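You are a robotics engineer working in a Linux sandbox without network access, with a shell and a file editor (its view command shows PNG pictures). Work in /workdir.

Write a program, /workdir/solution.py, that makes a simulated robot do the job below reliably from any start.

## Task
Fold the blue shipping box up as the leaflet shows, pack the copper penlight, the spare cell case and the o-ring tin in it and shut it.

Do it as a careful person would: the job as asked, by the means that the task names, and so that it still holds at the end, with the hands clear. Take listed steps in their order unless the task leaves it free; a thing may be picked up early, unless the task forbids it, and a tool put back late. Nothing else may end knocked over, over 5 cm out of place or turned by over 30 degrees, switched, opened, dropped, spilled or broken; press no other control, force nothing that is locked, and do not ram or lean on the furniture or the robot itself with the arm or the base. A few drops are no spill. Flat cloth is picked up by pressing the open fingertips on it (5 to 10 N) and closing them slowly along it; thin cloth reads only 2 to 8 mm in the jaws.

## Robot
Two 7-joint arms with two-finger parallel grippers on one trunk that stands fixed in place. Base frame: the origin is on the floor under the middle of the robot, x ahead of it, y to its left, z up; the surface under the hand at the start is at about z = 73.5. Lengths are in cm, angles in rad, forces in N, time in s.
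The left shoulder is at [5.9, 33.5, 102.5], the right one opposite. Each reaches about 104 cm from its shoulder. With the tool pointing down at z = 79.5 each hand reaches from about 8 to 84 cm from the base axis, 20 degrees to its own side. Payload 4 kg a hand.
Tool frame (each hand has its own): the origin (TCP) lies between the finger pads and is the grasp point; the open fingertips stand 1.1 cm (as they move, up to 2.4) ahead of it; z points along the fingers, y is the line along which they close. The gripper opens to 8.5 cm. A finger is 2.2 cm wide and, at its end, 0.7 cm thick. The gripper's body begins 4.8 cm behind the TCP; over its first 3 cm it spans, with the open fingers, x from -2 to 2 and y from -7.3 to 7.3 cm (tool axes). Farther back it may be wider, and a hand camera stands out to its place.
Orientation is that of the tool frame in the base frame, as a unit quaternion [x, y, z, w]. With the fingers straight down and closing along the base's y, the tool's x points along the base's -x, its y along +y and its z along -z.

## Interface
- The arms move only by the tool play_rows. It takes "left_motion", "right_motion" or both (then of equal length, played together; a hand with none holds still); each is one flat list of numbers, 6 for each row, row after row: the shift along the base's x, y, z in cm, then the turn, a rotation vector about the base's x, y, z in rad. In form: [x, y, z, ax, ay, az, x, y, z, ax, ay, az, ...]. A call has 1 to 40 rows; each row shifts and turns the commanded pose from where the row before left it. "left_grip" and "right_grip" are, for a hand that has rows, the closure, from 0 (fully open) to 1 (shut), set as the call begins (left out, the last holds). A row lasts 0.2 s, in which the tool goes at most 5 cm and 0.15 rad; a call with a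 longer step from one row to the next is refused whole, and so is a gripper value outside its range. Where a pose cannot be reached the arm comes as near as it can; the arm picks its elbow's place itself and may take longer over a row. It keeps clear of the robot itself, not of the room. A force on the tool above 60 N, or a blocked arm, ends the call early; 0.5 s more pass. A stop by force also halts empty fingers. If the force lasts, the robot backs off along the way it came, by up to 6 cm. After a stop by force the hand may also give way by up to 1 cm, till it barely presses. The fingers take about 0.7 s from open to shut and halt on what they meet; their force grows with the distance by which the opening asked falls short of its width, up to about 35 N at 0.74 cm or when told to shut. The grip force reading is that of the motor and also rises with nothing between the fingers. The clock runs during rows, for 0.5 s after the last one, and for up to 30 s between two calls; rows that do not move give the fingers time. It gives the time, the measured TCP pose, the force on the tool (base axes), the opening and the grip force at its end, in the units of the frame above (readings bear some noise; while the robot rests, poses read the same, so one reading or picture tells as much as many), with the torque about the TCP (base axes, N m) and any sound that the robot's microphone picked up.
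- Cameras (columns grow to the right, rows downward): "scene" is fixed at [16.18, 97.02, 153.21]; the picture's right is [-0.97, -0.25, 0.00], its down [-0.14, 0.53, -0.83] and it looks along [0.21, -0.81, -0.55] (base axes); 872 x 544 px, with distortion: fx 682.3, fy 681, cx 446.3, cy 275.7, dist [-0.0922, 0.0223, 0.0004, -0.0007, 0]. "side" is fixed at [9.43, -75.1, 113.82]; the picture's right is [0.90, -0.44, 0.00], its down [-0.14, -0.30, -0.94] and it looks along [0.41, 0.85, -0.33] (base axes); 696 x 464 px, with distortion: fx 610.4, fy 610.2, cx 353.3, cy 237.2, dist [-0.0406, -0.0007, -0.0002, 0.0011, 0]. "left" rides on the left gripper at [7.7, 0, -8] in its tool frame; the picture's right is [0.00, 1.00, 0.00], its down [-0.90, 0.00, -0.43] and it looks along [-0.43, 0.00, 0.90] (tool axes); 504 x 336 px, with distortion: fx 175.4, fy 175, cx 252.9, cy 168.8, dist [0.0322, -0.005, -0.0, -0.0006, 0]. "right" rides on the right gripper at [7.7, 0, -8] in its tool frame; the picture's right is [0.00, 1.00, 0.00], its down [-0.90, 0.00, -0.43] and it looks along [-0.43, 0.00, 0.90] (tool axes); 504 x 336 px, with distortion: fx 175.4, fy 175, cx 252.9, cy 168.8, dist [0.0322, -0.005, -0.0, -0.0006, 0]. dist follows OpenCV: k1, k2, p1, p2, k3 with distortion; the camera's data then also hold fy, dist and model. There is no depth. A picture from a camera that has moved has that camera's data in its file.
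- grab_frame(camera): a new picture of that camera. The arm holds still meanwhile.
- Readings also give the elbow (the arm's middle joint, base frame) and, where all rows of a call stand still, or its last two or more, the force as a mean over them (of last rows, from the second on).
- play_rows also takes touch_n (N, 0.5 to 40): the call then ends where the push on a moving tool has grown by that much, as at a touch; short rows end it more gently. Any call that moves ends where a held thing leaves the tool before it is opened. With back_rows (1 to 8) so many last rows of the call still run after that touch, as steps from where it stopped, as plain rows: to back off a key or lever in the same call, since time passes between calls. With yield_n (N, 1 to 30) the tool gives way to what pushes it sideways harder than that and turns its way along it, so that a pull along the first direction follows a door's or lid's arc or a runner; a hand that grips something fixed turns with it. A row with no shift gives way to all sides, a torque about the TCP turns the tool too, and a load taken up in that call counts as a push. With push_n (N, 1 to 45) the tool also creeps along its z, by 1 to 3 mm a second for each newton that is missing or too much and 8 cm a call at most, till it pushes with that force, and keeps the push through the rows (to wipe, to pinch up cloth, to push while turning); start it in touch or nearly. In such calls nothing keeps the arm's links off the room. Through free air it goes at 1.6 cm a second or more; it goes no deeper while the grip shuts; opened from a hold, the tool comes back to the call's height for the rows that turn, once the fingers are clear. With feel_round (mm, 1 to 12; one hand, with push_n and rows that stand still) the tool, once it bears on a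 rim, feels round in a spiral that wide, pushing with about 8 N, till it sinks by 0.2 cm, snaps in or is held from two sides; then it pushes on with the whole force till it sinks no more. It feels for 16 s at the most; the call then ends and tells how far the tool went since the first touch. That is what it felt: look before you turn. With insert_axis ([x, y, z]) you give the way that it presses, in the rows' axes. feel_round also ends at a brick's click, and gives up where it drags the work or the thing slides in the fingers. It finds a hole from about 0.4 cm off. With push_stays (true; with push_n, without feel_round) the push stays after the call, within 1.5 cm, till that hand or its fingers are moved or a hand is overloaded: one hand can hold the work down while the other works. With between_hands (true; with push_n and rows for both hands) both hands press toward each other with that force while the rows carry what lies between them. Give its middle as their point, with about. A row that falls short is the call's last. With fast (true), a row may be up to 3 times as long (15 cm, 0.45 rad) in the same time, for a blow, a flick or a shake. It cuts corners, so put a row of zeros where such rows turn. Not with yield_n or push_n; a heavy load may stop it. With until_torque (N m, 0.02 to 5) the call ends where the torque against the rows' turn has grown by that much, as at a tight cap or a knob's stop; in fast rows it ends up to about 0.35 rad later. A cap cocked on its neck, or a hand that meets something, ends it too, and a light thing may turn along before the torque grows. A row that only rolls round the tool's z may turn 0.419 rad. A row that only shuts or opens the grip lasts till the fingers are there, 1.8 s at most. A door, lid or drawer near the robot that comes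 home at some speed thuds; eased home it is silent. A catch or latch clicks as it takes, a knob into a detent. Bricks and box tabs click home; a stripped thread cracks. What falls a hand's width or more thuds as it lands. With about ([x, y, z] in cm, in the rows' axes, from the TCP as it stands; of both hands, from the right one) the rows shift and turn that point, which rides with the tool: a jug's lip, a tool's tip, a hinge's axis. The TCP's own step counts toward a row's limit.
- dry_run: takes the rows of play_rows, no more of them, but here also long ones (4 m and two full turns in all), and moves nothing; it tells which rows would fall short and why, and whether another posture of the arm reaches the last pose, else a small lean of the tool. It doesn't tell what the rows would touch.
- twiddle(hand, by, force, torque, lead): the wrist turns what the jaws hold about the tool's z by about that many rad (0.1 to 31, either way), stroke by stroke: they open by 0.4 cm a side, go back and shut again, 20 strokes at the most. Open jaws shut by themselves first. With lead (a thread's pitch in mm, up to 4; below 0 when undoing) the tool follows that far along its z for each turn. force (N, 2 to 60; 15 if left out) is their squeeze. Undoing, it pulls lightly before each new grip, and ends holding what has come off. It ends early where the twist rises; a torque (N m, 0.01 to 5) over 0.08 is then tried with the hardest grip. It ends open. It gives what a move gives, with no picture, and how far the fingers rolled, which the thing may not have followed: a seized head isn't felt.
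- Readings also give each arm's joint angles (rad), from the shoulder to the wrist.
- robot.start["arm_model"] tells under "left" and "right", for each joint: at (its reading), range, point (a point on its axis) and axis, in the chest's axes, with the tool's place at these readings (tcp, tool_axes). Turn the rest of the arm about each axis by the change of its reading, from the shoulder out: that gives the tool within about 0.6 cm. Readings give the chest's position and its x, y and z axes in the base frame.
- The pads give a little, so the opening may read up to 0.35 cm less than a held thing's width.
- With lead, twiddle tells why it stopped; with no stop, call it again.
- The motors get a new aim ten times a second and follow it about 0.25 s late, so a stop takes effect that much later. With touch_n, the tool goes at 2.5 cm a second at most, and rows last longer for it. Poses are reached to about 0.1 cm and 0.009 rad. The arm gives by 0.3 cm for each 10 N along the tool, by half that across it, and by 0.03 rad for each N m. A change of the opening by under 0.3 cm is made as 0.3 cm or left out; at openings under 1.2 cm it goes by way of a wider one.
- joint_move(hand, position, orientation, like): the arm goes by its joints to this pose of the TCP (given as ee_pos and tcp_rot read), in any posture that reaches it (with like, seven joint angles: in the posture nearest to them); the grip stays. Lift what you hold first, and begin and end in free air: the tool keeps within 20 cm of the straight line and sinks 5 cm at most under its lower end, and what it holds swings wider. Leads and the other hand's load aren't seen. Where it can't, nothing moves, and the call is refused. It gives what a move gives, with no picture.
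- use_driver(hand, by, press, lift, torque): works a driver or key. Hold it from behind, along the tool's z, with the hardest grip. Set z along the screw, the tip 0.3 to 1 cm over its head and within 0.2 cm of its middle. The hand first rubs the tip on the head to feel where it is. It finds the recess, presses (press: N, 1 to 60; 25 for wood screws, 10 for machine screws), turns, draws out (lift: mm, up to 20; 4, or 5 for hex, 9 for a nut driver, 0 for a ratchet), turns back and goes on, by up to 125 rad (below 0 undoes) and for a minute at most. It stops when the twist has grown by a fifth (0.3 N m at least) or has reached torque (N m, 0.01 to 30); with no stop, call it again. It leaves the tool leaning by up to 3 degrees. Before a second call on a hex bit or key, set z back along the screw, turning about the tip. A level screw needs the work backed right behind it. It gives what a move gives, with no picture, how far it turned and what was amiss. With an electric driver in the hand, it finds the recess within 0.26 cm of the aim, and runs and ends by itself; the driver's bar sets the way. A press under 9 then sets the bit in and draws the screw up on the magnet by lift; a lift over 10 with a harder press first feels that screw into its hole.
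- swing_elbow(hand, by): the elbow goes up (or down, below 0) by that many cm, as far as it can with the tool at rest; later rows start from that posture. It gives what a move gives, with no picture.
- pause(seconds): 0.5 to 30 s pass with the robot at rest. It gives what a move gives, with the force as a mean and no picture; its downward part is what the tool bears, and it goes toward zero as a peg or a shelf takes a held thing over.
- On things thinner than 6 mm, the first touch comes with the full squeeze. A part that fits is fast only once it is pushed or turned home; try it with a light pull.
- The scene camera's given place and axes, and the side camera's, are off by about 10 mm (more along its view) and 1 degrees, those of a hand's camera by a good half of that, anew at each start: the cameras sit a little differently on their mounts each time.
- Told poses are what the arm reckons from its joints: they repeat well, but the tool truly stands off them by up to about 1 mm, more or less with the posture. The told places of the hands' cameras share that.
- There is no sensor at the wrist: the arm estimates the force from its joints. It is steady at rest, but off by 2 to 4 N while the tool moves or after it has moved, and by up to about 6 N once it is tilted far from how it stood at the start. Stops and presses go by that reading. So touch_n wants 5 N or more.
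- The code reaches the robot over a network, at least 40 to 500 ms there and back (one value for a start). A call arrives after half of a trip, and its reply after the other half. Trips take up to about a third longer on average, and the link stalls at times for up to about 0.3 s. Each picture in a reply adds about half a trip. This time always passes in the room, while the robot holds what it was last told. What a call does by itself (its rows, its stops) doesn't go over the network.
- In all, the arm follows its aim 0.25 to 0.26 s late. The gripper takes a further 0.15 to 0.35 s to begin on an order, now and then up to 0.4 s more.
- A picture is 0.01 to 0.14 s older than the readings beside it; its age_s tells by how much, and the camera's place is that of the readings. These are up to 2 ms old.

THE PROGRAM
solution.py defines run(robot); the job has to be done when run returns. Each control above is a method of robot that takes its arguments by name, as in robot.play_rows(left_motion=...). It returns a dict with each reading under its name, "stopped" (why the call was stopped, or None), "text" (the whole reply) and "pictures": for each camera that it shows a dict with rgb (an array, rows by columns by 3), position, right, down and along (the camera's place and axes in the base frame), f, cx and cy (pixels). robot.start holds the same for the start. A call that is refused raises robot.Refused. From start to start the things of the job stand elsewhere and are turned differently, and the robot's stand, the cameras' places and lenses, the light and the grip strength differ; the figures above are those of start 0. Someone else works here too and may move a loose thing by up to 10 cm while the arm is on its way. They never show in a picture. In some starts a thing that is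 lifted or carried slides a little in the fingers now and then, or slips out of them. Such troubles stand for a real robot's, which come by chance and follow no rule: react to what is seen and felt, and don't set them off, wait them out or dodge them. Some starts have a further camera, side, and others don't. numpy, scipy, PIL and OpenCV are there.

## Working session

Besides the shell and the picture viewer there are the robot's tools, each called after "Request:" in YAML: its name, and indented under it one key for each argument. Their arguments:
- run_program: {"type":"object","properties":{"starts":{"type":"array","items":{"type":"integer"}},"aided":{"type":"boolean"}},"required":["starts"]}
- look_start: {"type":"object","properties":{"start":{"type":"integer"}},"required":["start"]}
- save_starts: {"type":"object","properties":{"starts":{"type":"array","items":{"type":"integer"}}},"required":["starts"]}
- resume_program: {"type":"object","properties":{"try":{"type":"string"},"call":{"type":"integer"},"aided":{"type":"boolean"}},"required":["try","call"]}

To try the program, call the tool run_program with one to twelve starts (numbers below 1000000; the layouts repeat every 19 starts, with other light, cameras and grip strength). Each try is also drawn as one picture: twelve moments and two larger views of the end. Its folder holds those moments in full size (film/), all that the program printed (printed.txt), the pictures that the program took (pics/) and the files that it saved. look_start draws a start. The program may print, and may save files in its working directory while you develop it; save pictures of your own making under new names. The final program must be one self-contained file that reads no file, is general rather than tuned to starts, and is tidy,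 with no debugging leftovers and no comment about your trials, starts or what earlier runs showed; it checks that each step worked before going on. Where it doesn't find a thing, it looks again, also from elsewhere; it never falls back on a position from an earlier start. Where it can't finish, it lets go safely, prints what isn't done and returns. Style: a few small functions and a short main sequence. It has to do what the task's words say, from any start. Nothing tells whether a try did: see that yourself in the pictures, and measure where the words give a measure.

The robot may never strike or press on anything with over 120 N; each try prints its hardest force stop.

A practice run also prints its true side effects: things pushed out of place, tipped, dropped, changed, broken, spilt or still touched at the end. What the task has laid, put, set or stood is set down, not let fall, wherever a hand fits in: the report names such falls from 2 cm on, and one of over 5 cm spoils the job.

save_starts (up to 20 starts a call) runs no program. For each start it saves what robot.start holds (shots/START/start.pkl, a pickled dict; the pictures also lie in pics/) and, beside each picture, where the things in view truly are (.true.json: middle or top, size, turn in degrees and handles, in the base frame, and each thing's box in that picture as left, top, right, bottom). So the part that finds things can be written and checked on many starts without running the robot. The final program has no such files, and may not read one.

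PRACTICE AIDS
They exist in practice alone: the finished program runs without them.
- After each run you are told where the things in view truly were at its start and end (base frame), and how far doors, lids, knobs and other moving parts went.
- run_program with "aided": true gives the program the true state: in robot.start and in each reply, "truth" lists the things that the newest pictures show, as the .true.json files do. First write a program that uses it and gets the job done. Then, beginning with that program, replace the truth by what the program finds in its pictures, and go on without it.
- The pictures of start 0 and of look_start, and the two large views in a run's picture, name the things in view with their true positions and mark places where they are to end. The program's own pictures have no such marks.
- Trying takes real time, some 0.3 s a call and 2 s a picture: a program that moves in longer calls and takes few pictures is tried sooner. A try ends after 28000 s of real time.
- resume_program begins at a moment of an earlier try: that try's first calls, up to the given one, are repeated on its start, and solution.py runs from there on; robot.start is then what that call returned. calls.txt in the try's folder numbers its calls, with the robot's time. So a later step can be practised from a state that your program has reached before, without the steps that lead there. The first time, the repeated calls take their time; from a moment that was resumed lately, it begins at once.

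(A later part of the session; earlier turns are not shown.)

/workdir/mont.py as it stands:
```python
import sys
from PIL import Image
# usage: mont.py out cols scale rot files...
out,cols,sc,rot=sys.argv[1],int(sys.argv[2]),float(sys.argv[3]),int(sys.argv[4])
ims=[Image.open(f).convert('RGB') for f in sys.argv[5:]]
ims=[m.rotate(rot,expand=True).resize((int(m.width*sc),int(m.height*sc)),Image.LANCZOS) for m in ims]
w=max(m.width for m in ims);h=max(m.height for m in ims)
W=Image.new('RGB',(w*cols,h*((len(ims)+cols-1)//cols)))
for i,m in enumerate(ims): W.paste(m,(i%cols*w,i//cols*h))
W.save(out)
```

```bash
cd /workdir && sed -n 640,804p solution.py; sed -n 1088,1178p solution.py; python3 mont.py /tmp/m268.png 3 1 0 runs/099_start268/pics/{374_left,375_right,379_left}.png runs/099_start272/pics/{376_left,377_right,382_right}.png; head -50 runs/099_start272/calls.txt | cut -c1-200
```

```text
def seek(rig, thing, views):
    """Find a thing in the views, or else look for it where it last was and all over the table."""
    place = find_thing(views, thing)
    for spot in (rig.places.get(thing, rig.middle()), *product((44, 32, 56, 68), (18, -18))):
        if place is None:
            place = find_thing(overlook(rig, spot), thing)
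    if place is None:
        raise Failed(f'the {thing.name} was not found')
    rig.places[thing] = place


def check_place(rig, arm):
    """See from above that the card is still where it was."""
    view, card = observe(rig, arm)[0], rig.card()
    points = np.vstack(card)[view.outline(card)]
    off = np.abs(view.misses(points)) * np.linalg.norm(points - view.data['position'], axis=1) / view.data['f'] > 0.7
    if off.sum() > 0.4 * off.size + 10:
        raise Failed('the box has moved')


# ---------------------------------------------------------------- handling the things

def others(rig, thing):
    return [thing_points(other, place) for other, place in rig.places.items() if other is not thing]


def grasp_pose(rig, arm, thing, bay=None):
    """A grip across the thing's middle, with fingers and camera away from what stands near.
    In a bay, the thing may be turned any way that fits it."""
    def crowding(free, probes, need):
        points = np.array([tcp + rotation.apply(probes) for tcp, rotation in map(arm.to_base, poses)])
        room = sample(clearance(free) - clearance(~free), (points[..., 1::-1] - GRID[0, 0, ::-1]) / CELL)
        return np.maximum(need - room, 0).sum(1)

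    place = rig.places[thing]
    along = rig.mirror * (place[2] - rig.pose[2])
    bearings = along + np.arange(0, 360, 180 if bay is None and thing.length > thing.width else 15)
    poses = [rig.above(place, GRIP_HEIGHT, bearing) for bearing in bearings]
    twist = np.abs(wrap(bearings - arm.middle()))
    cost = twist / 60 + 100 * (twist > 150)
    cost += crowding(rig.free & ~footprint(others(rig, thing) + standing(rig.card())),
                     [(0, 4, 0), (0, -4, 0), (0, 6.5, 0), (0, -6.5, 0), (9, 0, 0)], 2)
    if bay is not None:
        cost += 4 * crowding(bay, [(*corner, 0) for corner in thing_points(thing, np.zeros(3))], 0.5)
    return poses[cost.argmin()]


def holds(arm, thing):
    return abs(arm.read('width') - thing.width) < 0.8


def let_go(arm, width):
    arm.move(width=width, wait=4)
    arm.move(arm.raised(12))


def lower(arm, height):
    """Go down to a height, or till the fingers or what they hold rest on something; gives the way left."""
    with suppress(Failed):
        arm.move(at_height(arm.at, height + 0.7), step=0.5, touch_n=9)
        arm.move(at_height(arm.at, height), step=0.3)
    return arm.at[2] - height


def pick_up(rig, thing):
    """Come over a thing till it is seen under the hand, and take it; gives the arm."""
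    for _ in range(6):
        place, boxed = rig.places[thing], in_tray(rig, thing, margin=1.5)
        arm = max(rig.arms, key=lambda arm: (arm.reaches(place), arm.side * (place[1] - rig.middle()[1])))
        make_room(rig, arm, place)
        pose, opening = grasp_pose(rig, arm, thing), thing.width + (0.9 if boxed else 2.2)
        rig.hover({arm: pose}, 20)
        arm.approach(at_height(pose, 9), width=opening)
        seek(rig, thing, observe(rig, arm))
        pose = grasp_pose(rig, arm, thing)
        if np.hypot(*(pose - arm.at)[:2]) > 2 or arm.at[2] > 10:
            continue
        pose[3] = arm.at[3] + (wrap(pose[3] - arm.at[3], 180) if thing.length > thing.width else 0)
        arm.move(at_height(pose, 5.5))
        if lower(arm, GRIP_HEIGHT + CARD * boxed) < 0.6 + 2 * boxed:
            arm.move(width=thing.width, grip=1, wait=4)
            arm.move(arm.raised(arm.at[2] + 1.5))
            if holds(arm, thing):
                return arm
        let_go(arm, opening)
    raise Failed(f'the {thing.name} could not be picked up')


def carry(rig, arm, thing, path, boxed=False):
    """Take the held thing along a path and set it down at its end; if that is barred, it is put back."""
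    def check_grip():
        if not holds(arm, thing):
            raise Failed(f'the {thing.name} slipped out')

    done = [arm.raised(path[0][2])]
    try:
        for pose in path:
            arm.approach(done[-1], pose)
            done.append(pose)
            check_grip()
        if boxed:
            check_place(rig, arm)
        gap = lower(arm, GRIP_HEIGHT + CARD * boxed - 0.15)
        check_grip()
        if gap > 1.6:
            raise Failed(f'the place for the {thing.name} is not free')
    except Failed:
        if holds(arm, thing):
            arm.move(*reversed(done))
            lower(arm, GRIP_HEIGHT - 0.15)
        raise
    finally:
        if holds(arm, thing):
            rig.places[thing][:2] = arm.aim[0][:2]
        let_go(arm, thing.width + 0.9)
        seek(rig, thing, rig.look(arm))


# ---------------------------------------------------------------- arranging the table

def sideways_path(rig):
    """The card's poses on its way to lie across the robot's front, amid the free table."""
    sweepable = rig.free | (np.cumsum(rig.free, axis=0) == 0) & rig.free.any(0)
    score = (10 * np.minimum(clearance(sweepable), 24) + 5 * np.minimum(clearance(rig.free), 16.5)
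             + ndimage.distance_transform_edt(sweepable, (1.5 * CELL, CELL)) - 0.3 * np.abs(GRID[..., 0] - 44))
    start = np.r_[rig.middle(), rig.pose[2]]
    centred = np.r_[GRID.reshape(-1, 2)[np.where(rig.free, score, 0).argmax()], start[2]]
    turned = centred + [0, 0, wrap(90 * rig.mirror - start[2])]
    path = np.vstack([np.linspace(a, b, int(np.linalg.norm((b - a) / [1.2, 1.2, 4.5])) + 2)[1:]
                      for a, b in ((start, centred), (centred, turned))])
    return path - rig.offset() * np.c_[cos(path[:, 2]), sin(path[:, 2]), 0 * path[:, 2]]


def work_area(rig):
    """Where the card will sweep and where the fingers work round it."""
    def lane(pose, xs, ys):
        return np.array([(x, y) for x in xs for y in ys]) @ axes(pose[2], rig.mirror)[:2, :2].T + pose[:2]

    path = sideways_path(rig)
    swept = footprint([points for pose in [rig.pose, *path] for points in rig.card(pose)])
    middle = rig.offset()
    lanes = [lane(path[-1], (middle + 5, middle + 10), (-17, 17)), lane(path[-1], (middle, middle + 21), (-4, 4))]
    if not rig.locked():
        lanes += [lane(rig.pose, (-4, 4), (-18, 0)), lane(path[-1], (-13, 13), (-18, 18)), lane(path[-1], (-21, 0), (-6, 6))]
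    return (clearance(~swept) < 1.2) | footprint(lanes)


def in_the_way(rig):
    area = clearance(work_area(rig)) > 0.8
    return [thing for thing in THINGS if (footprint([thing_points(thing, rig.places[thing])]) & area).any()
            and not in_tray(rig, thing, margin=1.5)]


def put_aside(rig, thing):
    """Set a thing down on the nearest roomy place outside the work area."""
    bay = rig.free & ~work_area(rig) & (clearance(~footprint(others(rig, thing))) > 2)
    arm = pick_up(rig, thing)
    score = np.minimum(clearance(bay), thing.length / 2 + 2.5) - 0.03 * np.linalg.norm(GRID - rig.places[thing][:2], axis=2)
    spot = GRID.reshape(-1, 2)[(score + 9 * arm.reaches(GRID)).argmax()]
    make_room(rig, arm, spot)
    rig.places[thing][:2] = spot
    carry(rig, arm, thing, [at_height(grasp_pose(rig, arm, thing, bay), GRIP_HEIGHT + 3)])

    return path


def in_tray(rig, thing, margin=0):
    """Whether a thing lies in the tray, clear of where the lid's wings and flap go."""
    points = thing_points(thing, rig.places[thing])
    x, y, _ = rig.to_work(np.c_[points, 0 * points[:, 0]]).T
    return rig.locked() and max(-4.6 - x.min(), x.max() - 6.8, np.abs(y).max() - 8.4) < margin


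def packed(rig, thing):
    return in_tray(rig, thing) and np.hypot(*rig.above(rig.places[thing], 0, 0)[:2] - thing.slot) < 2.3


def pack(rig, thing):
    arm = pick_up(rig, thing)
    make_room(rig, arm, rig.pose)
    carry(rig, arm, thing, [*way_round(rig, arm), P(*thing.slot, CARRY_HEIGHT, -90)], boxed=True)


def shut(rig):
    """Swing the lid over, tuck its flap in behind the front wall and press it home."""
    def lid(wall, angle):
        return on_lid((wall, angle), 9.8, np.interp(wall + angle, (60, 110), (35, 20)))

    def flap(x, z):
        return Hinge(0, 0, 180).at(-x, z, 30)

    steady(rig, Hinge(0, 0, 0).at(21, 11, 35))
    rest = lid_folds(rig)[:2]
    if rest[1] > 45:
        # The wings of a lid that has sprung open would catch on the ears, unless the back wall goes up first.
        rig.back.move(*[on_lid((wall, rest[1]), 0.6, 40) for wall in np.linspace(rest[0] - 20, 88, 5)], step=1.2)
        rest[0] = 86
    else:
        rig.back.move(lid(*rest - [15, 7]))
    stages = np.maximum(rest, [(45, 25), (60, 35), (80, 40), (86, 50), (86, 60), (86, 68)])
    rig.back.move(*[lid(*stage) for stage in stages], step=1.2)
    rig.front.move(flap(-5.8, 5.7), flap(-7.7, 5.9), flap(-7.6, 7.8), flap(-6, 7), flap(-4.35, 6.3), step=0.7)
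    rig.back.move(lid(87, 77), step=0.6)
    rig.front.move(flap(-4.7, 6.1), step=0.6)
    rig.back.move(lid(88, 80), step=0.6)
    rig.front.move(flap(-9, 6.2), step=1)
    if rig.back.force()[2] > 17:
        raise Failed('the flap has not gone in behind the wall')
    rig.back.move(lid(90, 85), lid(90, 90), lid(90, 94), step=0.5, wait=100)
    rig.back.move(rig.back.raised(6.5), step=0.12)


def is_shut(rig):
    return rig.angles['back'] > 80 and rig.angles['back'] + rig.angles['lid'] > 169


# ---------------------------------------------------------------- the job

def attempt(rig, what, step, good, expected):
    """Do a step and look at the outcome, up to four times."""
    for _ in range(4):
        try:
            step()
        except Failed as trouble:
            print(f'{what}: {trouble}')
        inspect(rig, expected)
        if good():
            return
    raise Failed(f'could not {what}')


def fold(rig, what, step, expected, least=None):
    """Make a fold; it has worked when the first expected angle stays above the least, or else when tabs have clicked."""
    def work():
        arrange(rig)
        step(rig)

    attempt(rig, what, work, lambda: rig.angles[next(iter(expected))] > least if least else rig.locked(), expected)


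def fold_up(rig):
    for s in (FAR, NEAR):
        fold(rig, 'fold a side up', partial(fold_side, s=s), {('side', s): 85}, 76)
    for e in (-1, 1):
        for s in (NEAR, FAR):
            fold(rig, 'fold an ear in', partial(fold_ear, s=s, e=e), {('ear', s, e): 90}, 65)
    fold(rig, 'crease the inner wall', crease_inner_wall, {'inner': 72}, 50)
    fold(rig, 'lock the front wall', raise_front_wall, {'front': 90})
    fold(rig, 'raise the back wall', raise_back_wall, {'back': 44, 'lid': 20, 'flap': 36}, 30)
    for s in (NEAR, FAR):
        fold(rig, 'fold a lid wing', partial(fold_wing, s=s), {('wing', s): 92, 'back': 42}, 86)
    fold(rig, 'fold the lid flap', fold_flap, {'flap': 70, 'back': 38}, 56)


1 1.5 s joint_move
2 3.3 s joint_move
3 3.5 s grab_frame
4 3.9 s grab_frame
5 9.5 s joint_move
6 14.9 s joint_move
7 16.6 s play_rows
8 16.8 s grab_frame
9 17.2 s grab_frame
10 22.8 s joint_move
11 28.4 s joint_move
12 31.0 s play_rows
13 31.2 s grab_frame
14 31.6 s grab_frame
15 37.7 s joint_move
16 39.8 s play_rows
17 41.5 s play_rows
18 41.7 s grab_frame
19 43.5 s play_rows
20 46.0 s play_rows
21 47.3 s play_rows
22 49.0 s play_rows
23 49.9 s play_rows
24 51.9 s play_rows
25 53.6 s play_rows
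26 54.9 s play_rows
27 57.0 s play_rows
28 58.7 s play_rows
29 58.9 s grab_frame
30 60.8 s play_rows
31 62.5 s play_rows
32 62.7 s grab_frame
33 64.1 s play_rows
34 66.7 s play_rows
35 68.8 s play_rows
36 71.0 s play_rows
37 72.0 s play_rows
38 73.8 s play_rows
39 74.9 s play_rows
40 76.7 s play_rows
41 78.0 s play_rows
42 78.3 s grab_frame
43 80.8 s play_rows
44 81.0 s grab_frame
45 81.4 s grab_frame
46 83.8 s play_rows
47 85.6 s play_rows
48 85.8 s grab_frame
49 87.2 s play_rows
50 89.8 s play_rows
```

View /tmp/m268.png

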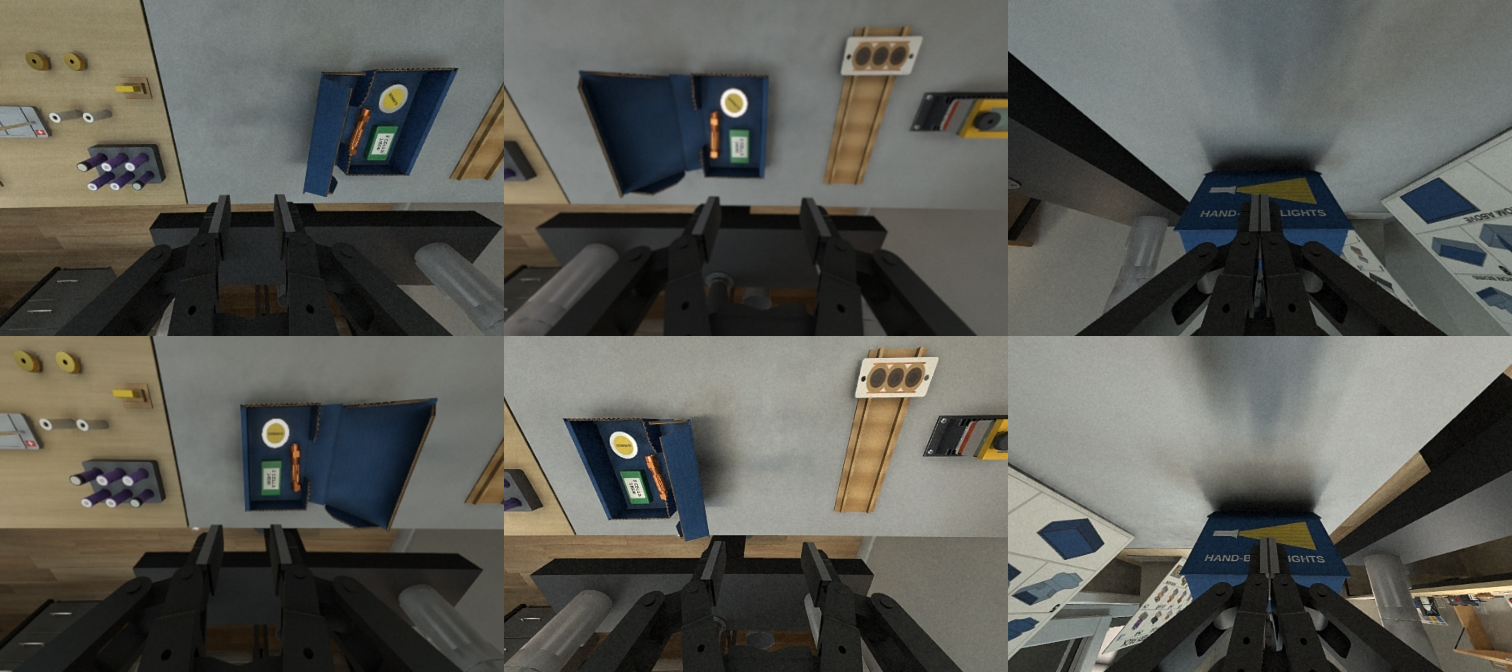

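```bash
cd /workdir && ls runs/099_start272/pics/*.png | sed -n 7,18p | xargs -n1 basename | tr '\n' ' '; python3 mont.py /tmp/m272.png 4 0.75 0 $(ls runs/099_start272/pics/*_{left,right}.png | sort | sed -n 7,18p); cmp solution.py keep/v098.py && cmp solution.py runs/099_start275/solution.py && echo same
```

```text
010_left.png 011_right.png 017_left.png 018_right.png 023_left.png 037_left.png 041_right.png 054_right.png 056_left.png 057_right.png 061_right.png 075_right.png same
```

View /tmp/m272.png

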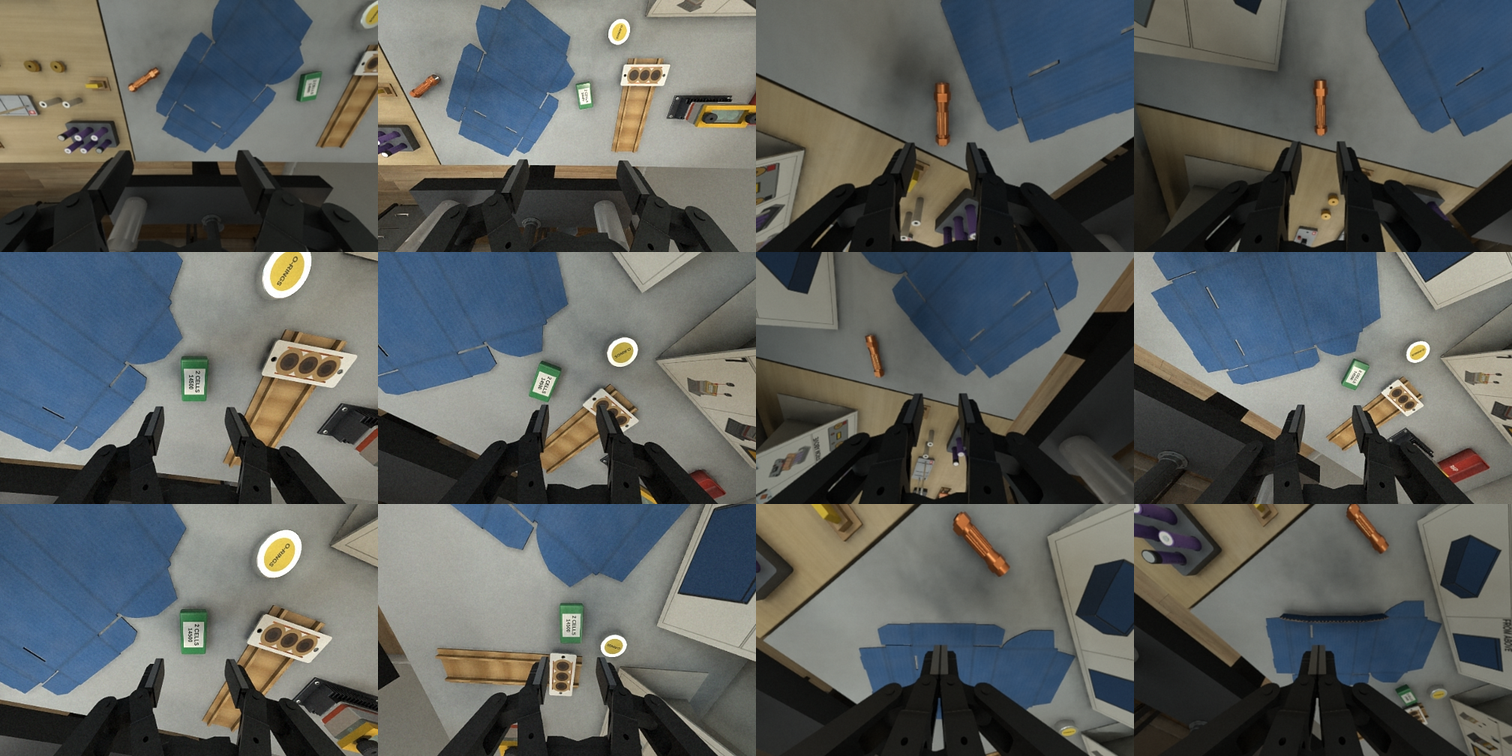

